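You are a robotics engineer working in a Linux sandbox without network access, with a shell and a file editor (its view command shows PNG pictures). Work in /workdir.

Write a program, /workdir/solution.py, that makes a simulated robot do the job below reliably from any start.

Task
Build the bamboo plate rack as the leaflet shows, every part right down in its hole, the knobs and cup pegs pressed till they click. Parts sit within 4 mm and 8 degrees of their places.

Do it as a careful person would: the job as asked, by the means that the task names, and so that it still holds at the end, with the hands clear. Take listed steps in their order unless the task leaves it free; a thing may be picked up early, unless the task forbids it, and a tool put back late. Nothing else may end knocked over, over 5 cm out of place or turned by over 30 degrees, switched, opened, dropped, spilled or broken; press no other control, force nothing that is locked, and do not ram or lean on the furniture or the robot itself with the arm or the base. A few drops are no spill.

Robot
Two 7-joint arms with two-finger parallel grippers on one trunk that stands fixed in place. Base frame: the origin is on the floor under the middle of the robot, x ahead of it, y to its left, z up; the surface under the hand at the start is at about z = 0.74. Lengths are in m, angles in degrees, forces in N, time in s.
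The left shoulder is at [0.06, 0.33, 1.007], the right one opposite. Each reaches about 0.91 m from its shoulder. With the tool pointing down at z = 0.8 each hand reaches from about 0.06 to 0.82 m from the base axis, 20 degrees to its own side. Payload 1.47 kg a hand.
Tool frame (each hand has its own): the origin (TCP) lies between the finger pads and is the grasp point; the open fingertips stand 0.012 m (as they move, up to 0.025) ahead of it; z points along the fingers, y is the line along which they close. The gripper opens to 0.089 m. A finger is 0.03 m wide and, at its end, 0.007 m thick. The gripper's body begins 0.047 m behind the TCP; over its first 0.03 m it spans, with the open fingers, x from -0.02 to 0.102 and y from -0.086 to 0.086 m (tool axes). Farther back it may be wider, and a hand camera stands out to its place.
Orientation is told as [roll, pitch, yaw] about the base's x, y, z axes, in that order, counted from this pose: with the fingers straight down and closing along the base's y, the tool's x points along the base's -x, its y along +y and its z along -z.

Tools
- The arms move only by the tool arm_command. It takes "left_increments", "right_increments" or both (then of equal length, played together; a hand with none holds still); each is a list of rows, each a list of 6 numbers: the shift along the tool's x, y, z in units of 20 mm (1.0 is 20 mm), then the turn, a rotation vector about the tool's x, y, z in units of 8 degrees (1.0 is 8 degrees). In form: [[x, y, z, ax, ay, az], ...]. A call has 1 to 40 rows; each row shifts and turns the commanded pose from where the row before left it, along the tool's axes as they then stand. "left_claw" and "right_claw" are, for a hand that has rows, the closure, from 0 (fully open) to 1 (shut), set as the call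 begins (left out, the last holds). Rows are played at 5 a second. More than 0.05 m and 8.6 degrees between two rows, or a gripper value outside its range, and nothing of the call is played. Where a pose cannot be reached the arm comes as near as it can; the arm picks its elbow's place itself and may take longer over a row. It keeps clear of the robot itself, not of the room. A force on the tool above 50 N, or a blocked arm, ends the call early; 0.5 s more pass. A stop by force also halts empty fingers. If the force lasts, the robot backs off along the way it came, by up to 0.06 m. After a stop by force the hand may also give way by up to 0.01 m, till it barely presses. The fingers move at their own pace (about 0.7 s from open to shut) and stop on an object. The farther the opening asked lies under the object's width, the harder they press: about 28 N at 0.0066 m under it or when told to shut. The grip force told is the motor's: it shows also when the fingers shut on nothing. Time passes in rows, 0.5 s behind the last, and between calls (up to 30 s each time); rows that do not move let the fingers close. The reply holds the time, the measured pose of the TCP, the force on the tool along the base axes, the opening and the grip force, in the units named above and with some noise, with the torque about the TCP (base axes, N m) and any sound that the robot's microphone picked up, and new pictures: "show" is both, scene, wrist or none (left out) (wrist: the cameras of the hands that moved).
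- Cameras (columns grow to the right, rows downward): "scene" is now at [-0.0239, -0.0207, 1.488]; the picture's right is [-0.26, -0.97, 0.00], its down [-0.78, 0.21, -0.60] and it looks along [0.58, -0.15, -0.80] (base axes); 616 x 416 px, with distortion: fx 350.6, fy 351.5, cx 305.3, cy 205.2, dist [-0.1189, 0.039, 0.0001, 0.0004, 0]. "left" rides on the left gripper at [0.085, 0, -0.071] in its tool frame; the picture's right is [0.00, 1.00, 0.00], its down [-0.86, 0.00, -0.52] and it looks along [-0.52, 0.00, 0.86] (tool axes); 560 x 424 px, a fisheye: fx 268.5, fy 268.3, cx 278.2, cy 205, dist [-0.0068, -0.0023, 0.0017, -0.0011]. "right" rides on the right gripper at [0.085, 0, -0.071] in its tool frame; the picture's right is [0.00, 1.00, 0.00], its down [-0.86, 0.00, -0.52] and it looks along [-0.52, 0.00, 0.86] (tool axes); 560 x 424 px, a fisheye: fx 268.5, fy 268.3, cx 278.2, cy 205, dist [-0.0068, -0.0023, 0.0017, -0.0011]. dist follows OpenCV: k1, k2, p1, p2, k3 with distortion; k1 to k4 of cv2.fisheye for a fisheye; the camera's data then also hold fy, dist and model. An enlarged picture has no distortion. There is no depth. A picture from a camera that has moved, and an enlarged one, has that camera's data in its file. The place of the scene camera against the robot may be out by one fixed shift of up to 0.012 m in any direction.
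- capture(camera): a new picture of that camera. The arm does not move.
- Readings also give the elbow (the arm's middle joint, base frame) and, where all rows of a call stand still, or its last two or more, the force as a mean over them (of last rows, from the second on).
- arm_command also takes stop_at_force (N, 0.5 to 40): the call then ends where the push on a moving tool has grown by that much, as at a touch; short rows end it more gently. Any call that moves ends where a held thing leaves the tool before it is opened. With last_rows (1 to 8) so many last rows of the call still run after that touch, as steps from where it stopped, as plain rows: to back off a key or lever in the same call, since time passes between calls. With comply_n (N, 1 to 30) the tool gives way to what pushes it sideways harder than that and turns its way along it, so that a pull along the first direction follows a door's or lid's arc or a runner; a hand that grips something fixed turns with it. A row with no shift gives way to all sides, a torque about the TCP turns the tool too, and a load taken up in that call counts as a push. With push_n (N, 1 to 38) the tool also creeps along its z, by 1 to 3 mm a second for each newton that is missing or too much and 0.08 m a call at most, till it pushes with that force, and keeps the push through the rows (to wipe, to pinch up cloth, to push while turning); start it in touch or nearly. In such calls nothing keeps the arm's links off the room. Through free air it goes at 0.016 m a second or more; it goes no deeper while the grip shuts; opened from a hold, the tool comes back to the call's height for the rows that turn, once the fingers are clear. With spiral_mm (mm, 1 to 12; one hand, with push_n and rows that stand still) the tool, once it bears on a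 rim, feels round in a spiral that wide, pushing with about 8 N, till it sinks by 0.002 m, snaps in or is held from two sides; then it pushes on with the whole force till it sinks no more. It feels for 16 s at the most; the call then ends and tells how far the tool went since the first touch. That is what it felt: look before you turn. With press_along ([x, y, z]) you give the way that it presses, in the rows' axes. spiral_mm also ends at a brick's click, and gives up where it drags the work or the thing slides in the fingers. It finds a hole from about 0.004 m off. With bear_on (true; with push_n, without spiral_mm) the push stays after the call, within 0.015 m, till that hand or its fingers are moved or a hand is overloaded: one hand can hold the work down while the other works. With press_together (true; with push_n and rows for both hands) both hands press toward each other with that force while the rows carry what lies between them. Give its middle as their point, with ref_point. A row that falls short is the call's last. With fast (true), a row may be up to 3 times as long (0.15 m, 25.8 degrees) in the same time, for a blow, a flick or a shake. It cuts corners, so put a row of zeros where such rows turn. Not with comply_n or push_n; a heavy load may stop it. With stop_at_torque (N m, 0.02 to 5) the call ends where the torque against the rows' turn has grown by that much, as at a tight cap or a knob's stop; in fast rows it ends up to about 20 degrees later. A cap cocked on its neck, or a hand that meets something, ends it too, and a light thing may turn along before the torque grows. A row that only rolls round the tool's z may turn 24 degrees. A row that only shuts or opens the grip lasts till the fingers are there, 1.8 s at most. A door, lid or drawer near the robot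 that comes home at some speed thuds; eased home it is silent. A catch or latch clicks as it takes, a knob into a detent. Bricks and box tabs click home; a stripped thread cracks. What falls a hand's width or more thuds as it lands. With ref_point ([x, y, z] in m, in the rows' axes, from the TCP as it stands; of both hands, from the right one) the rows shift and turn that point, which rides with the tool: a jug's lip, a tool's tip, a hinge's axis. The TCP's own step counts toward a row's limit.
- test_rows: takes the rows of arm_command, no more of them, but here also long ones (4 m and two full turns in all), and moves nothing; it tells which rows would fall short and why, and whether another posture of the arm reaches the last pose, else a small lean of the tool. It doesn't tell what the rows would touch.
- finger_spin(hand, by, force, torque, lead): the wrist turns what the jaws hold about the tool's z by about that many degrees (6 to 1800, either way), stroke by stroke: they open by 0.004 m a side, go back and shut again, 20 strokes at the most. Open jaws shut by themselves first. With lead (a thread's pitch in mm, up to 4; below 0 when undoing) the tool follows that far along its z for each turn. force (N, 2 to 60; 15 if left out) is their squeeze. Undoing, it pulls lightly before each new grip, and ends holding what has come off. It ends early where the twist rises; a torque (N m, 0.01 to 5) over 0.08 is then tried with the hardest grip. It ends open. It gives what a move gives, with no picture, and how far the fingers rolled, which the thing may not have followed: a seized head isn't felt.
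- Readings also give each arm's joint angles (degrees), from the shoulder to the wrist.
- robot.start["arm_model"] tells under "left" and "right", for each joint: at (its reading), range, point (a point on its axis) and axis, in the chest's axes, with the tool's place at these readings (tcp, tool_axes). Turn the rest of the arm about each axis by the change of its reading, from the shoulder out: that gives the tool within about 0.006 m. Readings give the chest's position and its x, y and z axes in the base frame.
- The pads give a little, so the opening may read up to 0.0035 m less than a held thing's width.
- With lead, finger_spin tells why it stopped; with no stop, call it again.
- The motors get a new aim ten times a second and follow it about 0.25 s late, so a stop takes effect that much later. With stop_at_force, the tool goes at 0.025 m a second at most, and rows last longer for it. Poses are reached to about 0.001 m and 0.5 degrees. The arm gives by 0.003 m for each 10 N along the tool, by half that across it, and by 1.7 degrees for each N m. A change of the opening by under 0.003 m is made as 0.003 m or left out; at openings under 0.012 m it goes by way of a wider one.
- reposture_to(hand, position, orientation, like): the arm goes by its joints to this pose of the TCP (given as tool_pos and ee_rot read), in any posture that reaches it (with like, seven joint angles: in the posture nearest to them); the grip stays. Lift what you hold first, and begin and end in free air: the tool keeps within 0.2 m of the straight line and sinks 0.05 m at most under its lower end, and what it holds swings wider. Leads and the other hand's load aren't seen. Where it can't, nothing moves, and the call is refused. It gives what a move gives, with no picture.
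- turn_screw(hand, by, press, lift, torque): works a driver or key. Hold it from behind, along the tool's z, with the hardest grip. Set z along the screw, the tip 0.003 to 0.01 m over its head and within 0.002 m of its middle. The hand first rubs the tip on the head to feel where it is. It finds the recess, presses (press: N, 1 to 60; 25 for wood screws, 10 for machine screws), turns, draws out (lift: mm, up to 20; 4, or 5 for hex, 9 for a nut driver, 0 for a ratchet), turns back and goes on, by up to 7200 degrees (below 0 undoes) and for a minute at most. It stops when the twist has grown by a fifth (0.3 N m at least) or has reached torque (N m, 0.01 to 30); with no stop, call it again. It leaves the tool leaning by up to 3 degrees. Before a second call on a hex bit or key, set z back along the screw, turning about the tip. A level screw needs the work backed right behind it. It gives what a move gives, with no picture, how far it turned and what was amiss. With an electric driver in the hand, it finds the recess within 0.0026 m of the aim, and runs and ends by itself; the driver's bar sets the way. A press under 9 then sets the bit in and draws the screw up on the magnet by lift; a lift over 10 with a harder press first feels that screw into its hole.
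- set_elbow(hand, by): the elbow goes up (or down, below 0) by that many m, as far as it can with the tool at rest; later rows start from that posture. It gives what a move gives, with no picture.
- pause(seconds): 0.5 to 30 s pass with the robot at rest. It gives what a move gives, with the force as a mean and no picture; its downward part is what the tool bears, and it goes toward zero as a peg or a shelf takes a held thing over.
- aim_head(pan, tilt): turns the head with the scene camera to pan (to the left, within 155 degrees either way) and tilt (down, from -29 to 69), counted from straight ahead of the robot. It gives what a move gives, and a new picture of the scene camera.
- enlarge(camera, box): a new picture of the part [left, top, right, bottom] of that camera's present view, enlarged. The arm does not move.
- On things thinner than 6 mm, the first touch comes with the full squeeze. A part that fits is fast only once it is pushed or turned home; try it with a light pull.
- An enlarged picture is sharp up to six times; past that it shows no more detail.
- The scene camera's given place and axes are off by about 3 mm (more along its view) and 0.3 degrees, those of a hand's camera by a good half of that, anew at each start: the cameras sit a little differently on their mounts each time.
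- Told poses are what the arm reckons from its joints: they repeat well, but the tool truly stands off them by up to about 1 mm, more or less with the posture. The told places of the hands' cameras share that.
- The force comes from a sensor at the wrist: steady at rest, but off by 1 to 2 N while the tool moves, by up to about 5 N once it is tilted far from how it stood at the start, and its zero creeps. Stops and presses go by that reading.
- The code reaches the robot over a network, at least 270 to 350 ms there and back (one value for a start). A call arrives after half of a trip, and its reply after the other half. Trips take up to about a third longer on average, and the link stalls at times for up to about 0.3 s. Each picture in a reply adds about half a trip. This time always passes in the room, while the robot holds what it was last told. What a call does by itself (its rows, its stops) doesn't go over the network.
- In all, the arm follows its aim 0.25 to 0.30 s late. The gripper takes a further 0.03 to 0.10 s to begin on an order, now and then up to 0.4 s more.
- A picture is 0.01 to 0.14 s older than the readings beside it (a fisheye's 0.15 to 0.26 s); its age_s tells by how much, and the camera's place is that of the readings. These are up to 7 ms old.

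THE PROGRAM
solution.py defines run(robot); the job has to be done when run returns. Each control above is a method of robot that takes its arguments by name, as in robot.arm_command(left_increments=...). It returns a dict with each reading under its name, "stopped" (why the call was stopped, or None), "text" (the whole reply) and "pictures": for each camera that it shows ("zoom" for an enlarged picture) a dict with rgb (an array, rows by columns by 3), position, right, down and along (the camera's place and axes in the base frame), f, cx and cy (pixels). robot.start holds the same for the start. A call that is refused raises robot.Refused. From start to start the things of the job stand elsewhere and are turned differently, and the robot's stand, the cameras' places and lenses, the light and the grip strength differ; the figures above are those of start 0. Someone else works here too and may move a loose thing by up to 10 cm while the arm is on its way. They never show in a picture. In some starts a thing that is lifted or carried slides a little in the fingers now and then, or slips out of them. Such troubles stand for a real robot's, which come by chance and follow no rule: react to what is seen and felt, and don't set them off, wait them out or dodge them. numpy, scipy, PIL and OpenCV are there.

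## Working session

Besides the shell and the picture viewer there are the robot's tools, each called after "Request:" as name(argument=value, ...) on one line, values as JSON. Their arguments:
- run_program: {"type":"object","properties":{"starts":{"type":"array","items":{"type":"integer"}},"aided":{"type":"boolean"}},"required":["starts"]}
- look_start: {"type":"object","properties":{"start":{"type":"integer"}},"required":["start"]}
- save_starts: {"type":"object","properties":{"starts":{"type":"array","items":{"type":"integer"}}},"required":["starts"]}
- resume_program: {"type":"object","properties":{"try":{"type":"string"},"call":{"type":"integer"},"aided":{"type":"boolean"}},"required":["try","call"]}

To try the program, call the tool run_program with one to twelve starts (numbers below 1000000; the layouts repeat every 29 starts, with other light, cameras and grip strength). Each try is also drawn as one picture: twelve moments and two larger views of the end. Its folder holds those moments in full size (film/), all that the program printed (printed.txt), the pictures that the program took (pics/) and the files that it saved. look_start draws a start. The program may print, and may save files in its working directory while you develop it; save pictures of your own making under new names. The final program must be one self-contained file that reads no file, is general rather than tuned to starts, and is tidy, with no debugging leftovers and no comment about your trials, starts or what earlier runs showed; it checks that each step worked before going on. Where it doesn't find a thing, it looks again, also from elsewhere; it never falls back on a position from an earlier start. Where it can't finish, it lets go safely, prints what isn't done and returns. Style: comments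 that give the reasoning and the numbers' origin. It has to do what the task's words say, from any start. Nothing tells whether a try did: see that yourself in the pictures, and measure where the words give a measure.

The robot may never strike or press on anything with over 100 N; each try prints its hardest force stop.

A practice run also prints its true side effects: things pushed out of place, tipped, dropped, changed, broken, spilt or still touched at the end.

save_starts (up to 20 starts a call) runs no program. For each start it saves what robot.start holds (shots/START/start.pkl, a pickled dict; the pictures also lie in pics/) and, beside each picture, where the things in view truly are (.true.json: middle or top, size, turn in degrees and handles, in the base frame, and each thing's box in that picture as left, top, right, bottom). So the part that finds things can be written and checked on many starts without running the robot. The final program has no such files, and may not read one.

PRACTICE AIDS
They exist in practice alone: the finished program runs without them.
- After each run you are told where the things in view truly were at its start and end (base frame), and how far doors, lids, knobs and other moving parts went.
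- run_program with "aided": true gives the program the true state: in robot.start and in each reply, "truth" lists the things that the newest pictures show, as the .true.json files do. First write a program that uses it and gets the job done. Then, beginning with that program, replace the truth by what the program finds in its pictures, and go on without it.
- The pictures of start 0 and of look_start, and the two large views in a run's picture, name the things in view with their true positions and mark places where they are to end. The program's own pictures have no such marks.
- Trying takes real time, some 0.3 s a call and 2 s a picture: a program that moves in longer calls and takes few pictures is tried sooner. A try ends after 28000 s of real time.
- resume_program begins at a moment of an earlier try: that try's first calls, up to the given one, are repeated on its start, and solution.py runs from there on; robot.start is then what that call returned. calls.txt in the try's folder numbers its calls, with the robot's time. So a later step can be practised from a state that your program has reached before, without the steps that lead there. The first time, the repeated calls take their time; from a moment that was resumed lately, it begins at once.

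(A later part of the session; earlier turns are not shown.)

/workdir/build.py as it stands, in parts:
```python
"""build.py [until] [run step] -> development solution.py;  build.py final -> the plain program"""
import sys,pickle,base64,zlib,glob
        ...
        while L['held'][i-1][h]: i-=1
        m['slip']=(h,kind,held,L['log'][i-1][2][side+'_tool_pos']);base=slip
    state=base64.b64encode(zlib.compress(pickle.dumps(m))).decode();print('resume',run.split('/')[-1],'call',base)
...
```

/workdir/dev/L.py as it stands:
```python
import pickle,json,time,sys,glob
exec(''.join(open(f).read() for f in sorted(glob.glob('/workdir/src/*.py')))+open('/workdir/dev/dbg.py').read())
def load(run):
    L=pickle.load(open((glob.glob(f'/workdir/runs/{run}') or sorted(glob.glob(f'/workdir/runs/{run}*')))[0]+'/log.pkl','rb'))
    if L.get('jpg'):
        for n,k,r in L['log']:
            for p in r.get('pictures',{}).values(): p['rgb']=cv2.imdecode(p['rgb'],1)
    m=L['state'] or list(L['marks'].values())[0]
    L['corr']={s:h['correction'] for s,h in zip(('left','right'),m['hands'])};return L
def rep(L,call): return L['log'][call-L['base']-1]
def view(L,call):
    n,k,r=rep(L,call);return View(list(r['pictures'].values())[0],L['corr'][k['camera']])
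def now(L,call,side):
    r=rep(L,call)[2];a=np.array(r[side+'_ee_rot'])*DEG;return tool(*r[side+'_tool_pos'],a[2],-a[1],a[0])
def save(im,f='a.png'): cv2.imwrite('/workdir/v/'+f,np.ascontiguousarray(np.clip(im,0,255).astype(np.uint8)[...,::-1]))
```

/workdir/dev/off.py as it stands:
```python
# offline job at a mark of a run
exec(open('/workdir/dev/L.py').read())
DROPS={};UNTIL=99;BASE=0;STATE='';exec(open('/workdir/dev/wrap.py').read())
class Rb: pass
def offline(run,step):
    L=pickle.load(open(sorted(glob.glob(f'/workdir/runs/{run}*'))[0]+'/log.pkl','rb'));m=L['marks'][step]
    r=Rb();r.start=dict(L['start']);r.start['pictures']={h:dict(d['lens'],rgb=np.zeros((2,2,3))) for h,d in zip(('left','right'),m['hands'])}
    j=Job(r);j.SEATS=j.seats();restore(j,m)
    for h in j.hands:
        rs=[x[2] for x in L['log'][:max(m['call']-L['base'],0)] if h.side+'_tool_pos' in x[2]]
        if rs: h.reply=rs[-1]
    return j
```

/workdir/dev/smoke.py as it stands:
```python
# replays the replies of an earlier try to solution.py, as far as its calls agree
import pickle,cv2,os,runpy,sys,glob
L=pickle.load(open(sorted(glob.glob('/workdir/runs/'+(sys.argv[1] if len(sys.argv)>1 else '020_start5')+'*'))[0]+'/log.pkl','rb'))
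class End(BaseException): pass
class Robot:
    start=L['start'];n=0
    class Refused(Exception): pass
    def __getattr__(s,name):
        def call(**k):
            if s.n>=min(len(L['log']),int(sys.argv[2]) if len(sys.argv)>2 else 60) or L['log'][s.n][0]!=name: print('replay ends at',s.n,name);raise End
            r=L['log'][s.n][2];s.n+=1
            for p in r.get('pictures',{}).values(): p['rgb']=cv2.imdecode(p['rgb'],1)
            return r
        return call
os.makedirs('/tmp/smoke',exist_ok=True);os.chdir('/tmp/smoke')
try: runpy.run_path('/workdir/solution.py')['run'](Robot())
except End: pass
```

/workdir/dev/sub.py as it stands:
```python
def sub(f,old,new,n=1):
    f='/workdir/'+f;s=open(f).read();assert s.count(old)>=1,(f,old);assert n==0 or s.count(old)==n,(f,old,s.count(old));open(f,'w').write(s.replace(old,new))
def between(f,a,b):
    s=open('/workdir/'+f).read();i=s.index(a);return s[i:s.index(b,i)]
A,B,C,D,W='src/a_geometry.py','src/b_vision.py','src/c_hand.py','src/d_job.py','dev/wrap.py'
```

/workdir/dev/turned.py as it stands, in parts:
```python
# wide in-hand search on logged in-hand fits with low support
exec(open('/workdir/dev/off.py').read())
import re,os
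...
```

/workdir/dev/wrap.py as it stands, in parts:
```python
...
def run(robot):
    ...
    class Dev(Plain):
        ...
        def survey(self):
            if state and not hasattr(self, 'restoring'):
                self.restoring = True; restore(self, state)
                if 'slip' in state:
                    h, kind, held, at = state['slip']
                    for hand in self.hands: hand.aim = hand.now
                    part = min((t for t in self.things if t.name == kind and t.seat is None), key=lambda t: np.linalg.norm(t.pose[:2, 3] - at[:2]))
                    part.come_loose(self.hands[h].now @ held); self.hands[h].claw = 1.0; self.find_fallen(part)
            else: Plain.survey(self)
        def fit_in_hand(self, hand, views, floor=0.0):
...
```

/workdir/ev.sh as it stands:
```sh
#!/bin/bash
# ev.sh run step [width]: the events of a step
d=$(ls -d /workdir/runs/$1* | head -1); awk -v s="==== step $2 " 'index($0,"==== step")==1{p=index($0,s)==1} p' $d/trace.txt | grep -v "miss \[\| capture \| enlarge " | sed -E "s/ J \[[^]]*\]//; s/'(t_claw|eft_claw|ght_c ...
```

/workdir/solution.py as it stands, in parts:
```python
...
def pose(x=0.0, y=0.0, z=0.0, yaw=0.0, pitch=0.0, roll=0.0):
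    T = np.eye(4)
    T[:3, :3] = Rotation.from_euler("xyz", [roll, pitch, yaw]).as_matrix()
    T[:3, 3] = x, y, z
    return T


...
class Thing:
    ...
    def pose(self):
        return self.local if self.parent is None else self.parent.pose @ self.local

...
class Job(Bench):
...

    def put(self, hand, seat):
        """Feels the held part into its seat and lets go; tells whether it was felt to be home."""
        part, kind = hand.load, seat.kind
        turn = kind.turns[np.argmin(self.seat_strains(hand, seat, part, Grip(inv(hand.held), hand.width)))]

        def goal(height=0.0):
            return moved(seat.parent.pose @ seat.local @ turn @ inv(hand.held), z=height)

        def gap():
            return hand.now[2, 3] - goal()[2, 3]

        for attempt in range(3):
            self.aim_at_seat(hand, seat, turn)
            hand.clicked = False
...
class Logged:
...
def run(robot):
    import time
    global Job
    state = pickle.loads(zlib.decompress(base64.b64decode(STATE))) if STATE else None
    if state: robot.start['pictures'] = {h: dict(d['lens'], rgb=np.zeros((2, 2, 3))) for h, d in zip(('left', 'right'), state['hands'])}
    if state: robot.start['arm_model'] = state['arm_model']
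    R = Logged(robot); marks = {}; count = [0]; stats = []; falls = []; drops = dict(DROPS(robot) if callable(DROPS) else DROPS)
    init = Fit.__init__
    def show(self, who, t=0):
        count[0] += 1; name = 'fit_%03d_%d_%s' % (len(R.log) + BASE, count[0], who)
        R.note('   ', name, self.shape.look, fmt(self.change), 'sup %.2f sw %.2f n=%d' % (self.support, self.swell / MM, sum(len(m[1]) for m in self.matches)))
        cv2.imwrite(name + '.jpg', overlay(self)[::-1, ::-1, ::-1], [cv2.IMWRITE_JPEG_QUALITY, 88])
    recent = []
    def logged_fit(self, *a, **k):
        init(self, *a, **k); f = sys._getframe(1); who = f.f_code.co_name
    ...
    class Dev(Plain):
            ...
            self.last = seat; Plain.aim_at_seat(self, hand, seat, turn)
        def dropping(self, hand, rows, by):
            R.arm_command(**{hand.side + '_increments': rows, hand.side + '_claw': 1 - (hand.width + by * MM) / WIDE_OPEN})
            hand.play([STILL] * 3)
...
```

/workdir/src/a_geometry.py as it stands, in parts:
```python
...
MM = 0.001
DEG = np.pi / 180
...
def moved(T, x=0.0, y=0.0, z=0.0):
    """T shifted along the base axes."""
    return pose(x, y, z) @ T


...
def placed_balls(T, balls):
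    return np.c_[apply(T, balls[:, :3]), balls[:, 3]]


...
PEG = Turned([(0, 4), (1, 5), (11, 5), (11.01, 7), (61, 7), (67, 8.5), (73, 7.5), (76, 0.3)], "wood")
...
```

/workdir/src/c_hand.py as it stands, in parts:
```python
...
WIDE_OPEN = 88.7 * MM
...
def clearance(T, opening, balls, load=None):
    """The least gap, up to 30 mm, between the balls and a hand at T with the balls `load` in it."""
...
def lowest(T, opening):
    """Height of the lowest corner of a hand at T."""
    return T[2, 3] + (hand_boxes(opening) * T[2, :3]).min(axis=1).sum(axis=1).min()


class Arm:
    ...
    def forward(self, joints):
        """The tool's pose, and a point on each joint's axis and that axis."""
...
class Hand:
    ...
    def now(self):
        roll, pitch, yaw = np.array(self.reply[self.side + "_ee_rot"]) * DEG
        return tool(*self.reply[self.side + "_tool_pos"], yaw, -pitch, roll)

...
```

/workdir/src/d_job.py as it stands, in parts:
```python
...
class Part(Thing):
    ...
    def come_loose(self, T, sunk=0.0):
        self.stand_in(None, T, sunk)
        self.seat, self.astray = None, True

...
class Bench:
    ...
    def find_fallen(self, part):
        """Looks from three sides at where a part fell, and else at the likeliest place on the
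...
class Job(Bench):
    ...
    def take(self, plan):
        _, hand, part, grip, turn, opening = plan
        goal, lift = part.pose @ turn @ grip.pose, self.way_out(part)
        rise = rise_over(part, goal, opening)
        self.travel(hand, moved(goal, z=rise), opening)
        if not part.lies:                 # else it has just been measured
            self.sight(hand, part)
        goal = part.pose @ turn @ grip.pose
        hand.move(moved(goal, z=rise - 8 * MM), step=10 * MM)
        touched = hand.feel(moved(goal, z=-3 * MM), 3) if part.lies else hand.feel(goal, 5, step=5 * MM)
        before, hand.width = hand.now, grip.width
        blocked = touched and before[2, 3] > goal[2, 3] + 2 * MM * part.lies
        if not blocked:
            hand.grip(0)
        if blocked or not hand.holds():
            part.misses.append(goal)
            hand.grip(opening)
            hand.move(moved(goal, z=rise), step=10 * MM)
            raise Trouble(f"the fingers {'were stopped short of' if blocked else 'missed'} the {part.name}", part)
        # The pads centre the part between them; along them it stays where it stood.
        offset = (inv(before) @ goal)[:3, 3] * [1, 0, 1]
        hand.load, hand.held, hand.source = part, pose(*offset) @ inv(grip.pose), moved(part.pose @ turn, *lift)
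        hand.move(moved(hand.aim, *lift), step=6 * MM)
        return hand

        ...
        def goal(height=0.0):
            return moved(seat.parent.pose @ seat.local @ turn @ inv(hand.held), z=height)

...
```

```bash
cd /workdir && ./ev.sh 039_start37 8 190 | head -50; ls runs/039_start37/ | grep fallen | head -3; python3 - <<'E'
import cv2,glob,numpy as np
f=sorted(glob.glob('/workdir/runs/039_start37/fallen_*.jpg'))[:2]
cv2.imwrite('/workdir/v/a.png',np.vstack([cv2.imread(x) for x in f]))
E
```

```text
==== step 8 cup peg call 243
244 t=528.6 r n=1 [0.5761,-0.0309,1.0017] [0.2,-7.9,63.8] F [-0.5,0.2,-0.3] w 0.0235 0.1 c0.73 
245 t=534.7 r n=0 [0.5119,-0.2937,1.0021] [0.1,-8.0,-53.9] F [-0.3,0.6,0.1] w 0.0235 0.1  
246 t=537.0 r n=7 [0.5121,-0.2947,0.8639] [0.0,-8.0,-54.0] F [-0.3,0.5,0.1] w 0.0316 0.0 c0.64 
    fit_247_1_sight wood [1.11 -0.07 0.08 | 0.07 -0.00 0.00] sup 1.00 sw 0.01 n=231
248 t=538.8 r n=1 [0.5138,-0.2946,0.8561] [0.1,-8.0,-54.0] F [-0.2,0.0,0.1] w 0.0316 0.1 c0.64 
249 t=542.4 r n=13 [0.514,-0.2946,0.7953] [0.0,-8.0,-53.9] F [-0.4,0.2,0.1] w 0.0316 0.2 at_force: 5,c0.64 
250 t=544.1 r n=3 [0.5138,-0.2946,0.7953] [0.0,-8.0,-53.9] F [-0.4,0.2,0.2] w 0.014 27.5 c1.0 
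251 t=546.0 r n=5 [0.5138,-0.2947,0.8213] [0.0,-8.0,-54.0] F [-0.9,0.2,-0.1] w 0.014 27.6 c1.0 
252 t=547.4 r n=1 [0.5131,-0.295,0.8414] [0.0,-8.0,-53.9] F [-0.9,0.2,-0.4] w 0.014 28.3 c1.0 
253 t=551.1 r n=0 [0.4461,-0.2046,0.9034] [1.2,4.8,-175.3] F [-0.2,0.3,0.1] w 0.0 22.9  heard: thud stopped (right hand): the held thing left the tool; the commanded pose is now the measured
254 t=552.5 r n=3 [0.4462,-0.2045,0.9034] [1.3,4.8,-175.3] F [-0.7,0.5,-0.1] w 0.0 22.5 c1.0 
255 t=554.3 r n=3 [0.4462,-0.2045,0.9034] [1.3,4.8,-175.3] F [-0.7,0.4,0.1] w 0.014 0.1 c0.84 
!!!! TROUBLE the cup peg has slipped out of the fingers
256 t=555.9 r n=3 [0.4463,-0.2042,0.983] [1.2,4.9,-175.2] F [-0.7,0.3,0.1] w 0.014 0.1 c0.84 
257 t=560.2 r n=0 [0.4105,-0.2165,1.0204] [0.1,-0.1,-12.2] F [-0.5,0.5,-0.1] w 0.014 0.1  
258 t=562.3 r n=3 [0.4105,-0.2164,1.0204] [0.1,-0.1,-12.3] F [-0.2,0.0,0.2] w 0.0888 0.0 c0.0 
260 t=565.7 r n=0 [0.4105,-0.2164,1.0202] [0.0,-0.1,-102.1] F [-0.6,0.2,0.2] w 0.0888 0.2  
261 t=567.3 r n=3 [0.4105,-0.2163,1.0202] [0.0,-0.1,-102.0] F [-0.6,0.2,0.0] w 0.0888 0.1 c0.0 
263 t=570.8 r n=0 [0.4104,-0.2164,1.02] [0.0,-0.2,168.0] F [-0.5,0.3,0.3] w 0.0888 0.1  
264 t=572.3 r n=3 [0.4104,-0.2165,1.02] [0.0,-0.2,168.0] F [-0.5,0.5,0.2] w 0.0888 0.1 c0.0 
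   fallen 18 [0.3567,-0.2077,0.7481] lean 89 c[83,82,82] s0.99
   truth []
266 t=584.1 r n=0 [0.3373,-0.2152,1.0201] [0.0,-0.1,-7.4] F [-0.8,0.4,0.1] w 0.0888 0.1  
267 t=585.7 r n=3 [0.3373,-0.2153,1.0201] [0.0,-0.1,-7.5] F [-0.6,0.2,0.0] w 0.0888 0.2 c0.0 
269 t=589.1 r n=0 [0.3372,-0.2156,1.02] [-0.1,-0.2,-97.5] F [-0.7,0.1,0.2] w 0.0888 0.0  
270 t=590.6 r n=3 [0.3372,-0.2156,1.02] [-0.1,-0.2,-97.4] F [-0.7,0.3,0.2] w 0.0888 0.1 c0.0 
272 t=594.0 r n=0 [0.3371,-0.2156,1.0199] [0.0,-0.2,172.3] F [-0.5,0.4,0.1] w 0.0888 0.0  
273 t=595.5 r n=3 [0.3371,-0.2156,1.0199] [0.0,-0.2,172.4] F [-0.2,0.4,0.0] w 0.0888 0.1 c0.0 
   fallen 6 [0.357,-0.2077,0.7479] lean 89 c[83,83,82] s0.99
   truth []
   righting right cost 0.3 lean at take 24 stop [ 0.378 -0.239  0.74 ] 0
275 t=610.0 r n=0 [0.3557,-0.2011,0.8017] [-15.9,-18.0,2.9] F [-0.5,0.1,0.2] w 0.0888 0.1  
276 t=611.9 r n=3 [0.356,-0.2012,0.802] [-15.8,-18.0,2.7] F [-0.8,0.2,0.2] w 0.0321 0.0 c0.64 heard: thud
277 t=613.0 r n=1 [0.3561,-0.2011,0.7934] [-15.8,-18.0,2.7] F [-0.5,0.3,0.3] w 0.0321 0.1 c0.64 
278 t=616.5 r n=14 [0.3555,-0.2009,0.7727] [-15.8,-18.0,2.7] F [-0.3,0.1,0.5] w 0.0321 0.0 at_force: 3,c0.64 STOP 13 (right hand): 
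279 t=618.1 r n=3 [0.3555,-0.2008,0.7727] [-15.8,-18.0,2.7] F [-0.4,0.2,0.6] w 0.0321 0.1 c0.64 
280 t=619.6 r n=3 [0.3556,-0.2006,0.8019] [-15.8,-18.0,2.8] F [-0.7,0.1,0.2] w 0.0321 0.1 c0.64 
!!!! TROUBLE the fingers were stopped short of the cup peg
281 t=621.7 r n=0 [0.3374,-0.2156,1.0201] [-0.2,-0.4,-7.6] F [-0.6,0.4,-0.1] w 0.0321 0.1  
282 t=623.6 r n=3 [0.3374,-0.2155,1.0205] [-0.1,-0.1,-7.6] F [-0.6,0.1,0.2] w 0.0888 0.0 c0.0 
284 t=626.9 r n=0 [0.3372,-0.2157,1.0205] [-0.1,-0.2,-97.6] F [-0.5,0.2,0.1] w 0.0888 0.0  
285 t=628.6 r n=3 [0.3372,-0.2156,1.0205] [-0.1,-0.2,-97.6] F [-0.5,0.0,0.0] w 0.0888 0.1 c0.0 
287 t=632.0 r n=0 [0.3369,-0.2158,1.0204] [-0.1,-0.1,172.2] F [-0.6,0.1,0.4] w 0.0888 0.0  
288 t=633.6 r n=3 [0.3369,-0.2158,1.0204] [-0.1,-0.1,172.3] F [-0.5,-0.1,0.3] w 0.0888 0.2 c0.0 
   fallen 12 [0.4446,-0.1365,0.7728] lean 87 c[49,44,46] s0.00
   truth []
290 t=644.0 r n=0 [0.3598,-0.4399,1.0798] [-0.1,-0.2,-50.0] F [-0.6,0.1,-0.1] w 0.0888 0.1  
291 t=645.5 r n=3 [0.3599,-0.44,1.0797] [-0.1,-0.2,-50.1] F [-0.7,0.3,0.1] w 0.0888 0.0 c0.0 
292 t=647.0 l n=0 [0.3803,0.3592,1.08] [0.0,0.0,35.3] F [-0.5,-0.5,0.2] w 0.0888 0.1  
fallen_265.jpg
fallen_274.jpg
fallen_289.jpg
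```

View /workdir/v/a.png

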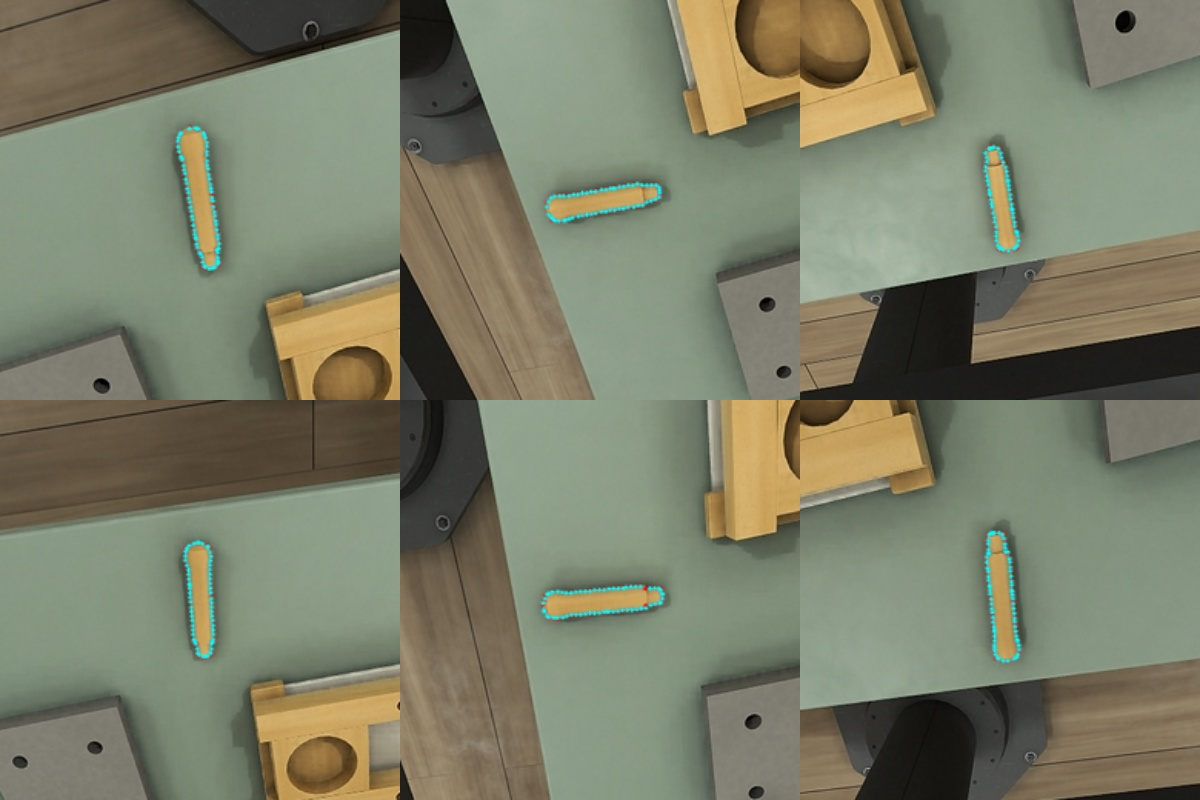

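```bash
cd /workdir && grep -E "^(27[2-8]) " runs/039_start37/trace.txt | cut -c1-260; cat > /tmp/p39.py <<'E'
exec(open('/workdir/dev/off.py').read())
L=load('039_start37');j=offline('039_start37',8);h=j.right
F=L['falls'][1];P=F['pose'];pb=placed_balls(P,PEG.balls)
J=lambda c:np.array(rep(L,c)[2]['right_joint angles'])*DEG
print(rep(L,275)[1]);print(rep(L,275)[2]['text'][-700:])
for s in np.linspace(0,1,11):
    T=h.arm.forward(J(273)+s*(J(275)-J(273)))[0]
    print(round(s,2),np.round(T[:3,3],3),'low %.3f'%lowest(T,WIDE_OPEN),'gap %.1f'%(clearance(T,WIDE_OPEN,pb)/MM))
T=now(L,275,'right')
for o in (88,70,50,32): print(o,clearance(T,o*MM,pb)/MM,lowest(T,o*MM))
E
python3 /tmp/p39.py; ls runs/039_start37/film
```

```text
272 t=594.0 r n=0 [0.3371, -0.2156, 1.0199] [0.0, -0.2, 172.3] F [-0.5, 0.4, 0.1] w 0.0888 0.0 {} J [21.3, -35.4, 0.8, 139.7, 0.6, 75.8, 29.5] 
273 t=595.5 r n=3 [0.3371, -0.2156, 1.0199] [0.0, -0.2, 172.4] F [-0.2, 0.4, 0.0] w 0.0888 0.1 {'ght_claw': 0.0} J [21.3, -35.4, 0.8, 139.7, 0.6, 75.8, 29.4] 
274 enlarge {'camera': 'right', 'box': [124, 0, 424, 300]} 
275 t=610.0 r n=0 [0.3557, -0.2011, 0.8017] [-15.9, -18.0, 2.9] F [-0.5, 0.1, 0.2] w 0.0888 0.1 {} J [33.1, -10.0, -1.8, 161.5, -50.3, 30.2, -104.5] 
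276 t=611.9 r n=3 [0.356, -0.2012, 0.802] [-15.8, -18.0, 2.7] F [-0.8, 0.2, 0.2] w 0.0321 0.0 {'ght_claw': 0.64} J [33.1, -10.1, -1.8, 161.5, -50.2, 30.2, -104.5] heard: thud
277 t=613.0 r n=1 [0.3561, -0.2011, 0.7934] [-15.8, -18.0, 2.7] F [-0.5, 0.3, 0.3] w 0.0321 0.1 {'ght_claw': 0.64} J [32.4, -8.0, -1.6, 161.2, -52.7, 28.9, -102.0] 
278 t=616.5 r n=14 [0.3555, -0.2009, 0.7727] [-15.8, -18.0, 2.7] F [-0.3, 0.1, 0.5] w 0.0321 0.0 {'at_force': 3, 'ght_claw': 0.64} J [31.2, -2.9, -1.5, 160.3, -59.7, 26.0, -95.3] stopped in row 13 (right hand): 
{'hand': 'right', 'position': [0.3558248230323672, -0.20153504580022902, 0.8019255778491506], 'orientation': [-15.776369956172696, -17.887637866768262, 2.715486056144158], 'like': [31.265213914478405, -10.159381071068298, 0.0, 161.6107672585227, -49.57938425084008, 29.95010062030016, -105.06772766011994]}
.0
left_tool_pos: [0.3594, 0.4403, 1.08]
left_ee_rot: [-0.3, 0.0, 50.3]
left_force: [-0.1, -0.1, 0.3]
left_moment: [0.01, -0.01, -0.01]
left_width: 0.0888
left_gripper_force: 0.1
left_joint angles: [-21.4, -31.1, 0.7, 127.0, 0.6, 83.9, -150.6]
left_elbow: [-0.0389, 0.2909, 1.2849]
right_tool_pos: [0.3557, -0.2011, 0.8017]
right_ee_rot: [-15.9, -18.0, 2.9]
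right_force: [-0.5, 0.1, 0.2]
right_moment: [0.0, -0.07, 0.02]
right_width: 0.0888
right_gripper_force: 0.1
right_joint angles: [33.1, -10.0, -1.8, 161.5, -50.3, 30.2, -104.5]
right_elbow: [0.061, -0.3311, 1.3051]
chest position: [-0.0, 0.0, 1.0071]
chest axes: [[1.0, 0.0, 0.0], [0.0, 1.0, 0.0], [0.0, 0.0, 1.0]]
head pan, tilt: [-6.4, 53.4]
0.0 [ 0.337 -0.216  1.02 ] low 1.008 gap 30.0
0.1 [ 0.351 -0.225  0.997] low 0.981 gap 30.0
0.2 [ 0.364 -0.231  0.975] low 0.955 gap 30.0
0.3 [ 0.374 -0.236  0.953] low 0.929 gap 30.0
0.4 [ 0.382 -0.237  0.932] low 0.906 gap 30.0
0.5 [ 0.387 -0.236  0.911] low 0.884 gap 30.0
0.6 [ 0.389 -0.233  0.89 ] low 0.865 gap 30.0
0.7 [ 0.387 -0.227  0.868] low 0.847 gap 30.0
0.8 [ 0.382 -0.219  0.846] low 0.826 gap 30.0
0.9 [ 0.371 -0.211  0.824] low 0.798 gap 30.0
1.0 [ 0.356 -0.201  0.802] low 0.772 gap 30.0
88 30.0 0.7720335592709336
70 30.0 0.7698911816422814
50 25.609990876199127 0.7688450240997687
32 19.91602392400365 0.7691043181518981
00_0s.png
01_43s.png
02_84s.png
03_120s.png
04_172s.png
05_245s.png
06_342s.png
07_485s.png
08_679s.png
09_800s.png
10_949s.png
11_1097s.png
```

```bash
cd /workdir && cat > /tmp/e3.py <<'E'
exec(open('/workdir/dev/sub.py').read())
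sub(D,"blocked = touched and before[2, 3] > goal[2, 3] + 2 * MM * part.lies","blocked = touched and before[2, 3] > goal[2, 3] + 3.5 * MM * part.lies")
sub(W,"""                    part.come_loose(self.hands[h].now @ held); self.hands[h].claw = 1.0; self.find_fallen(part)
""","""                    hand = self.hands[h]; hand.claw = 1.0
                    if state.get('hold'): hand.load, hand.held, hand.width, hand.source = part, held, part.kind.grips[0].width, moved(part.pose, z=part.sunk + 15 * MM)
                    else: part.come_loose(hand.now @ held); self.find_fallen(part)
""")
sub('build.py',"m['slip']=(h,kind","m['hold']=bool(__import__('os').environ.get('HOLD'));m['slip']=(h,kind")
E
python3 /tmp/e3.py; HOLD=1 SLIP=255 python3 build.py 9 038_start37 8
```

```text
resume 038_start37 call 255
```

Request:
resume_program(try="038_start37", call=255)

```text
start 37: the program ran to its end; ended at 590 s after 18 calls; force stops 0; side effects: none; picture: runs/040_start37/film.png
truly, at the start (base frame, m): plate rack frame middle [0.502, -0.004, 0.758], turned -86.0 degrees; plate hoop middle [0.478, 0.251, 0.791], turned -1.0 degrees; plate hoop middle [0.518, 0.25, 0.791], turned -1.0 degrees; plate hoop middle [0.558, 0.249, 0.791], turned -1.0 degrees; plate hoop middle [0.598, 0.248, 0.791], turned -1.0 degrees; plate hoop middle [0.638, 0.247, 0.791], turned -1.0 degrees; plate hoop middle [0.678, 0.246, 0.791], turned -1.0 degrees; plate hoop middle [0.718, 0.245, 0.791], turned -1.0 degrees; cup rail middle [0.361, -0.043, 0.748], turned -88.0 degrees; rack post middle [0.573, -0.289, 0.813], turned -85.0 degrees; rack post middle [0.578, -0.349, 0.813], turned -85.0 degrees; spoon pot middle [0.49, -0.477, 0.782], turned 9.0 degrees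; post knob middle [0.356, -0.291, 0.751], turned 178.0 degrees; post knob middle [0.382, -0.377, 0.751], turned -70.0 degrees; cup peg middle [0.513, -0.295, 0.787], turned -85.0 degrees; cup peg middle [0.518, -0.354, 0.787], turned -85.0 degrees
truly, at the end (base frame, m): plate rack frame middle [0.502, -0.004, 0.758], turned -86.0 degrees; plate hoop middle [0.478, 0.251, 0.791], turned -1.0 degrees; plate hoop middle [0.518, 0.25, 0.791], turned -1.0 degrees; plate hoop middle [0.558, 0.249, 0.791], turned -1.0 degrees; plate hoop middle [0.598, 0.248, 0.791], turned -1.0 degrees; plate hoop middle [0.638, 0.247, 0.791], turned -1.0 degrees; plate hoop middle [0.678, 0.246, 0.791], turned -1.0 degrees; plate hoop middle [0.718, 0.245, 0.791], turned -1.0 degrees; cup rail middle [0.574, 0.001, 0.876], turned -86.0 degrees; rack post middle [0.564, 0.15, 0.825], turned 34.0 degrees; rack post middle [0.584, -0.149, 0.825], turned 3.0 degrees; spoon pot middle [0.49, -0.477, 0.782], turned 9.0 degrees; post knob middle [0.584, -0.149, 0.895], turned -163.0 degrees; post knob middle [0.564, 0.15, 0.895], turned -96.0 degrees; cup peg middle [0.581, -0.092, 0.911], turned 37.0 degrees; cup peg middle [0.576, -0.03, 0.911], turned 33.0 degrees
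The rack is built.
 t=590
```

```bash
cd /workdir && cat > /tmp/e4.py <<'E'
exec(open('/workdir/dev/sub.py').read())
sub(W,"""        def dropping(self, hand, rows, by):
""","""        def put(self, hand, seat):
            tip = tips.pop(next(i for i, s in enumerate(self.SEATS) if s is seat), None)
            if tip: hand.held = pose(z=20 * MM, pitch=tip * DEG) @ pose(z=-20 * MM) @ hand.held
            return Plain.put(self, hand, seat)
        def dropping(self, hand, rows, by):
""")
sub(W,"    R = Logged(robot); marks = {};","    tips = dict(TIPS); R = Logged(robot); marks = {};")
sub('build.py',"""f'\\nDROPS={""","""f'\\nTIPS={__import__("os").environ.get("TIPS","{}")}\\nDROPS={""")
sub('dev/off.py',"DROPS={};","DROPS={};TIPS={};")
E
python3 /tmp/e4.py; TIPS="{0:-16,1:14,5:-22,6:25,7:-35,8:12}" python3 build.py 9 && python3 dev/smoke.py; tail -3 solution.py
```

```text
replay ends at 40 arm_command
 t=80

TIPS={0:-16,1:14,5:-22,6:25,7:-35,8:12}
DROPS={}
```

Request:
run_program(starts=[36,33,41])

```text
start 36: the program ran to its end; ended at 120 s after 54 calls; force stops 0; side effects: none; picture: runs/041_start36/film.png
truly, at the start (base frame, m): plate rack frame middle [0.594, 0.024, 0.758], turned -93.0 degrees; plate hoop middle [0.389, 0.328, 0.791], turned -2.0 degrees; plate hoop middle [0.429, 0.327, 0.791], turned -2.0 degrees; plate hoop middle [0.469, 0.326, 0.791], turned -2.0 degrees; plate hoop middle [0.509, 0.325, 0.791], turned -2.0 degrees; plate hoop middle [0.549, 0.324, 0.791], turned -2.0 degrees; plate hoop middle [0.589, 0.323, 0.791], turned -2.0 degrees; plate hoop middle [0.629, 0.322, 0.791], turned -2.0 degrees; cup rail middle [0.44, 0.041, 0.748], turned -94.0 degrees; rack post middle [0.662, -0.231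, 0.813], turned -99.0 degrees; rack post middle [0.652, -0.29, 0.813], turned -99.0 degrees; spoon pot middle [0.439, -0.423, 0.782], turned 95.0 degrees; post knob middle [0.435, -0.194, 0.751], turned 77.0 degrees; post knob middle [0.425, -0.355, 0.751], turned -36.0 degrees; cup peg middle [0.603, -0.221, 0.787], turned -99.0 degrees; cup peg middle [0.593, -0.28, 0.787], turned -99.0 degrees
truly, at the end (base frame, m): plate rack frame middle [0.594, 0.024, 0.758], turned -93.0 degrees; plate hoop middle [0.389, 0.328, 0.791], turned -2.0 degrees; plate hoop middle [0.429, 0.327, 0.791], turned -2.0 degrees; plate hoop middle [0.469, 0.326, 0.791], turned -2.0 degrees; plate hoop middle [0.509, 0.325, 0.791], turned -2.0 degrees; plate hoop middle [0.549, 0.324, 0.791], turned -2.0 degrees; plate hoop middle [0.589, 0.323, 0.791], turned -2.0 degrees; plate hoop middle [0.629, 0.322, 0.791], turned -2.0 degrees; cup rail middle [0.44, 0.041, 0.748], turned -94.0 degrees; rack post middle [0.662, -0.231, 0.813], turned -100.0 degrees; rack post middle [0.67, -0.247, 0.769], turned 135.0 degrees; spoon pot middle [0.439, -0.423, 0.782], turned 95.0 degrees; post knob middle [0.435, -0.194, 0.751], turned 77.0 degrees; post knob middle [0.425, -0.355, 0.751], turned -36.0 degrees; cup peg middle [0.603, -0.221, 0.787], turned -99.0 degrees; cup peg middle [0.593, -0.28, 0.787], turned -99.0 degrees
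Trying again: the right hand has no clear way.
Trying again: the right hand has no clear way.
Trying again: the right hand has no clear way.
Trying again: the right hand has no clear way.
Trying again: the right hand has no clear way.
Trying again: the right hand has no clear way.
Trying again: the right hand has no clear way.
Stopped: the right hand has no clear way.
Not fitted: post, post, cup rail, knob, knob, cup peg, cup peg, cup peg, cup peg, hoop, hoop, hoop, hoop, hoop, hoop, hoop, pot
againpost againpost againpost againpost againpost againpost againpost t=120

start 33: the program ran to its end; ended at 752 s after 358 calls; force stops 0; side effects: none; picture: runs/041_start33/film.png
truly, at the start (base frame, m): plate rack frame middle [0.526, -0.104, 0.758], turned -83.0 degrees; plate hoop middle [0.383, 0.195, 0.791], turned -6.0 degrees; plate hoop middle [0.423, 0.191, 0.791], turned -6.0 degrees; plate hoop middle [0.463, 0.187, 0.791], turned -6.0 degrees; plate hoop middle [0.502, 0.183, 0.791], turned -6.0 degrees; plate hoop middle [0.542, 0.178, 0.791], turned -6.0 degrees; plate hoop middle [0.582, 0.174, 0.791], turned -6.0 degrees; plate hoop middle [0.622, 0.17, 0.791], turned -6.0 degrees; cup rail middle [0.365, -0.13, 0.748], turned -90.0 degrees; rack post middle [0.624, -0.397, 0.813], turned -104.0 degrees; rack post middle [0.609, -0.455, 0.813], turned -104.0 degrees; spoon pot middle [0.362, -0.393, 0.782], turned 90.0 degrees; post knob middle [0.428, -0.322, 0.751], turned 179.0 degrees; post knob middle [0.422, -0.482, 0.751], turned 68.0 degrees; cup peg middle [0.566, -0.382, 0.787], turned -104.0 degrees; cup peg middle [0.551, -0.44, 0.787], turned -104.0 degrees
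truly, at the end (base frame, m): plate rack frame middle [0.526, -0.104, 0.758], turned -83.0 degrees; plate hoop middle [0.383, 0.195, 0.791], turned -6.0 degrees; plate hoop middle [0.423, 0.191, 0.791], turned -6.0 degrees; plate hoop middle [0.463, 0.187, 0.791], turned -6.0 degrees; plate hoop middle [0.502, 0.183, 0.791], turned -6.0 degrees; plate hoop middle [0.542, 0.178, 0.791], turned -6.0 degrees; plate hoop middle [0.582, 0.174, 0.791], turned -6.0 degrees; plate hoop middle [0.622, 0.17, 0.791], turned -6.0 degrees; cup rail middle [0.597, -0.096, 0.876], turned -83.0 degrees; rack post middle [0.615, -0.245, 0.825], turned -23.0 degrees; rack post middle [0.579, 0.053, 0.825], turned -24.0 degrees; spoon pot middle [0.362, -0.393, 0.782], turned 90.0 degrees; post knob middle [0.615, -0.245, 0.895], turned 125.0 degrees; post knob middle [0.58, 0.053, 0.895], turned 169.0 degrees; cup peg middle [0.601, -0.127, 0.911], turned -108.0 degrees; cup peg middle [0.608, -0.189, 0.911], turned -115.0 degrees
Trying again: the cup peg has tipped in the fingers.
Trying again: the rack isn't where it was.
  found True frame [0. 0.]
Trying again: the cup peg has tipped in the fingers.
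The rack is built.
againpost slidpost[-5,0,3] pushpost tipped f peg0 again peg again peg slid peg[-1,0,-5] again peg tipped f peg0 again peg t=752

start 41: the program ran to its end; ended at 729 s after 352 calls; force stops 0; side effects: none; picture: runs/041_start41/film.png
truly, at the start (base frame, m): plate rack frame middle [0.502, -0.093, 0.758], turned -86.0 degrees; plate hoop middle [0.364, 0.17, 0.791], turned -3.0 degrees; plate hoop middle [0.404, 0.168, 0.791], turned -3.0 degrees; plate hoop middle [0.444, 0.167, 0.791], turned -3.0 degrees; plate hoop middle [0.484, 0.165, 0.791], turned -3.0 degrees; plate hoop middle [0.524, 0.163, 0.791], turned -3.0 degrees; plate hoop middle [0.564, 0.161, 0.791], turned -3.0 degrees; plate hoop middle [0.604, 0.16, 0.791], turned -3.0 degrees; cup rail middle [0.295, -0.159, 0.748], turned -85.0 degrees; rack post middle [0.545, -0.382, 0.813], turned -76.0 degrees; rack post middle [0.56, -0.44, 0.813], turned -76.0 degrees; spoon pot middle [0.699, -0.462, 0.782], turned -77.0 degrees; post knob middle [0.416, -0.312, 0.751], turned 31.0 degrees; post knob middle [0.361, -0.457, 0.751], turned -31.0 degrees; cup peg middle [0.487, -0.397, 0.787], turned -76.0 degrees; cup peg middle [0.502, -0.455, 0.787], turned -76.0 degrees
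truly, at the end (base frame, m): plate rack frame middle [0.502, -0.093, 0.758], turned -86.0 degrees; plate hoop middle [0.364, 0.17, 0.791], turned -3.0 degrees; plate hoop middle [0.404, 0.168, 0.791], turned -3.0 degrees; plate hoop middle [0.444, 0.167, 0.791], turned -3.0 degrees; plate hoop middle [0.484, 0.165, 0.791], turned -3.0 degrees; plate hoop middle [0.524, 0.163, 0.791], turned -3.0 degrees; plate hoop middle [0.564, 0.161, 0.791], turned -3.0 degrees; plate hoop middle [0.604, 0.16, 0.791], turned -3.0 degrees; cup rail middle [0.573, -0.089, 0.876], turned -86.0 degrees; rack post middle [0.584, -0.238, 0.825], turned -68.0 degrees; rack post middle [0.562, 0.061, 0.825], turned 83.0 degrees; spoon pot middle [0.699, -0.462, 0.782], turned -77.0 degrees; post knob middle [0.562, 0.061, 0.895], turned -8.0 degrees; post knob middle [0.584, -0.238, 0.895], turned -71.0 degrees; cup peg middle [0.58, -0.182, 0.911], turned -52.0 degrees; cup peg middle [0.576, -0.12, 0.911], turned -18.0 degrees
  found True pot [4. 0.]
Trying again: the cup peg has slipped out of the fingers.
Trying again: the cup peg has tipped in the fingers.
The rack is built.
slidpost[4,0,0] slidpost[-5,0,2] f peg89 f peg0 again peg slid peg[3,0,0] tipped f peg0 again peg t=729
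```

```bash
cd /workdir && for r in 041_start33 041_start41; do echo $r; grep "==== step\|_hand\|TROUBLE\|aim_at\|heard\|_stands" runs/$r/trace.txt | grep -v knob | sed -E "s/ J \[[^]]*\]//" | cut -c1-150 | sed -E 's/^([0-9]+) t=.*heard/\1 heard/' ; done
```

```text
041_start33
==== step 0 post call 36
    fit_051_8_hand4 wood [-1.11 0.20 0.26 | -0.01 12.09 0.01] sup 0.67 sw -0.28 n=231
    fit_051_9_aim_at_seat hole [1.29 -0.50 0.08 | 0.00 0.03 -0.26] sup 0.71 sw -0.13 n=154
    fit_058_10_hand0 wood [0.78 -0.19 0.33 | -0.27 2.88 -0.02] sup 0.83 sw -0.02 n=235
    fit_058_11_aim_at_seat hole [0.31 0.36 0.13 | 0.02 0.03 -0.04] sup 0.95 sw -0.17 n=244
    fit_063_12_stands wood [-2.27 -0.27 0.48 | -0.01 1.15 0.00] sup 0.89 sw -0.04 n=245
==== step 1 post call 63
    fit_079_14_hand6 wood [0.03 0.13 -3.34 | 0.18 -13.04 -0.02] sup 0.91 sw 0.17 n=210
    fit_079_15_aim_at_seat hole [0.57 -0.05 -0.11 | -0.03 -0.01 -0.06] sup 1.00 sw -0.20 n=171
    fit_084_16_stands wood [-1.59 0.54 0.11 | 0.00 0.59 0.00] sup 0.94 sw -0.01 n=267
==== step 2 cup rail call 93
    fit_108_20_hand0 hole [0.22 0.16 0.31 | -0.13 0.09 0.09] sup 0.97 sw -0.17 n=240
    fit_108_21_aim_at_seat hole [-0.68 -0.14 0.16 | 0.02 -0.03 0.07] sup 1.00 sw -0.29 n=467
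    fit_113_22_stands hole [-0.04 0.42 -0.49 | 0.15 0.74 -0.08] sup 0.98 sw -0.21 n=121
    fit_127_25_aim_at_seat hole [-0.09 0.78 -0.09 | -0.01 -0.00 0.33] sup 0.94 sw -0.16 n=124
142 heard: snap
    fit_159_30_aim_at_seat hole [-1.53 -0.81 0.14 | 0.05 0.01 -0.79] sup 0.85 sw -0.12 n=117
174 heard: snap
==== step 5 cup peg call 176
    fit_191_34_hand20 wood [8.73 0.17 -1.73 | -0.06 0.55 -0.00] sup 0.74 sw 0.05 n=182
!!!! TROUBLE the cup peg has tipped in the fingers
    fit_218_36_hand0 wood [0.05 0.07 0.08 | 0.08 -0.01 0.00] sup 0.84 sw -0.07 n=170
    fit_218_37_aim_at_seat hole [-1.49 -0.16 -0.31 | -0.01 0.00 0.37] sup 0.94 sw -0.23 n=116
225 heard: snap
    fit_229_38_stands wood [0.35 0.32 -0.08 | 0.20 -0.13 0.00] sup 0.82 sw -0.03 n=212
==== step 6 cup peg call 229
    fit_244_40_hand5 wood [0.09 0.12 -0.51 | -0.15 -22.69 0.03] sup 0.71 sw 0.29 n=131
    fit_244_41_aim_at_seat hole [0.35 0.02 -0.03 | -0.01 0.01 -0.06] sup 0.91 sw -0.21 n=136
    fit_247_42_hand2 wood [1.47 0.03 4.85 | -0.01 -2.02 0.00] sup 0.73 sw 0.12 n=90
    fit_252_43_hand0 wood [0.23 -0.06 -0.01 | 0.07 0.10 -0.01] sup 0.78 sw 0.06 n=149
    fit_252_44_aim_at_seat hole [-0.03 -0.02 -0.11 | 0.00 0.00 0.09] sup 0.87 sw -0.23 n=116
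259 heard: snap
    fit_263_45_stands wood [-0.44 -0.29 0.62 | -0.25 -0.71 -0.00] sup 0.89 sw -0.10 n=222
==== step 7 cup peg call 263
    fit_278_47_hand2 wood [0.07 -0.26 2.23 | 0.04 6.01 -0.01] sup 0.33 sw -0.11 n=94
    fit_278_48_aim_at_seat hole [-2.45 -7.82 0.02 | 0.00 -0.00 0.00] sup 0.06 sw -0.04 n=4
!!!! TROUBLE the rack isn't where it was
    fit_289_49_hand12 wood [-0.83 0.35 3.97 | -0.04 -3.24 0.03] sup 0.66 sw -0.06 n=123
!!!! TROUBLE the cup peg has tipped in the fingers
    fit_317_51_hand0 wood [-0.16 0.10 -0.29 | 0.14 0.15 -0.00] sup 0.83 sw -0.02 n=175
    fit_317_52_aim_at_seat hole [0.12 0.35 0.34 | -0.01 -0.00 0.66] sup 0.90 sw -0.23 n=120
325 heard: snap
    fit_329_53_stands wood [0.23 0.10 -0.23 | 0.24 -0.31 0.00] sup 0.97 sw 0.02 n=251
==== step 8 cup peg call 329
    fit_344_55_hand6 wood [0.12 0.08 -4.66 | -0.14 -10.69 0.02] sup 0.78 sw 0.14 n=145
    fit_344_56_aim_at_seat hole [0.85 0.15 -0.62 | -0.06 -0.00 -0.63] sup 0.97 sw -0.16 n=67
351 heard: snap
    fit_355_57_stands wood [-0.17 0.01 -0.07 | 0.13 -0.13 -0.00] sup 0.94 sw 0.03 n=234
041_start41
==== step 0 post call 52
    fit_068_8_hand4 wood [-0.45 0.04 -0.62 | 0.20 14.61 0.02] sup 0.55 sw -0.07 n=195
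    fit_068_9_aim_at_seat hole [-1.71 1.78 0.09 | -0.00 0.03 0.37] sup 0.68 sw -0.07 n=128
    fit_073_10_stands wood [-2.68 -0.11 0.49 | -0.02 1.30 0.00] sup 0.98 sw -0.04 n=281
==== step 1 post call 73
    fit_088_12_hand6 wood [0.15 0.11 -3.97 | 0.20 -12.98 -0.02] sup 0.73 sw 0.26 n=185
    fit_088_13_aim_at_seat hole [-0.93 -0.10 -0.37 | -0.04 -0.02 -0.03] sup 1.00 sw -0.09 n=177
    fit_093_14_stands wood [-1.89 0.11 0.70 | -0.02 0.99 0.00] sup 0.95 sw -0.06 n=270
==== step 2 cup rail call 93
    fit_107_18_hand0 hole [-0.07 0.15 -0.60 | -0.10 -0.16 -0.15] sup 1.00 sw -0.11 n=195
    fit_107_19_aim_at_seat hole [0.29 -0.24 0.59 | -0.00 -0.01 0.02] sup 1.00 sw -0.19 n=456
    fit_112_20_stands hole [-0.36 -0.10 -0.33 | 0.06 1.29 0.05] sup 1.00 sw -0.15 n=131
    fit_126_23_aim_at_seat hole [0.03 0.29 0.07 | 0.00 0.00 0.29] sup 0.94 sw -0.17 n=125
141 heard: snap
    fit_158_28_aim_at_seat hole [-1.56 0.23 -0.30 | 0.01 0.01 -0.49] sup 0.87 sw -0.13 n=118
172 heard: snap
==== step 5 cup peg call 174
!!!! TROUBLE the cup peg has slipped out of the fingers
    fit_231_33_hand0 wood [0.16 0.04 -0.26 | -0.01 0.44 0.00] sup 0.81 sw 0.06 n=165
    fit_231_34_aim_at_seat hole [-0.14 -0.84 -0.04 | 0.00 0.00 0.26] sup 0.95 sw -0.18 n=118
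238 heard: snap
    fit_242_35_stands wood [0.38 0.18 -0.17 | 0.22 -0.13 0.00] sup 0.94 sw 0.02 n=249
==== step 6 cup peg call 242
    fit_257_37_hand4 wood [0.29 0.01 1.10 | 0.10 -23.28 -0.02] sup 0.77 sw 0.24 n=144
    fit_257_38_aim_at_seat hole [-0.17 -0.01 0.25 | -0.08 -0.00 -0.00] sup 0.88 sw -0.18 n=136
264 heard: snap
    fit_268_39_stands wood [-0.30 0.06 -0.15 | 0.38 -0.40 -0.00] sup 0.92 sw -0.00 n=229
==== step 7 cup peg call 268
    fit_283_41_hand12 wood [-1.94 -0.03 -0.02 | 0.12 2.78 -0.01] sup 0.70 sw -0.14 n=109
!!!! TROUBLE the cup peg has tipped in the fingers
    fit_311_43_hand0 wood [-0.27 0.02 -0.47 | 0.08 0.11 -0.00] sup 0.82 sw 0.00 n=168
    fit_311_44_aim_at_seat hole [-0.42 -0.39 -0.31 | 0.00 0.00 0.13] sup 0.97 sw -0.19 n=117
318 heard: snap
    fit_322_45_stands wood [0.30 -0.25 -0.35 | 0.23 0.09 0.00] sup 0.87 sw 0.01 n=227
==== step 8 cup peg call 322
    fit_337_47_hand5 wood [0.22 0.01 -2.60 | 0.14 -10.48 -0.02] sup 0.74 sw 0.13 n=140
    fit_337_48_aim_at_seat hole [-0.07 -0.01 -0.13 | 0.00 0.00 -0.00] sup 0.93 sw -0.14 n=55
344 heard: snap
    fit_348_49_stands wood [0.06 -0.05 -0.18 | 0.17 -0.36 0.00] sup 0.95 sw 0.02 n=243
```

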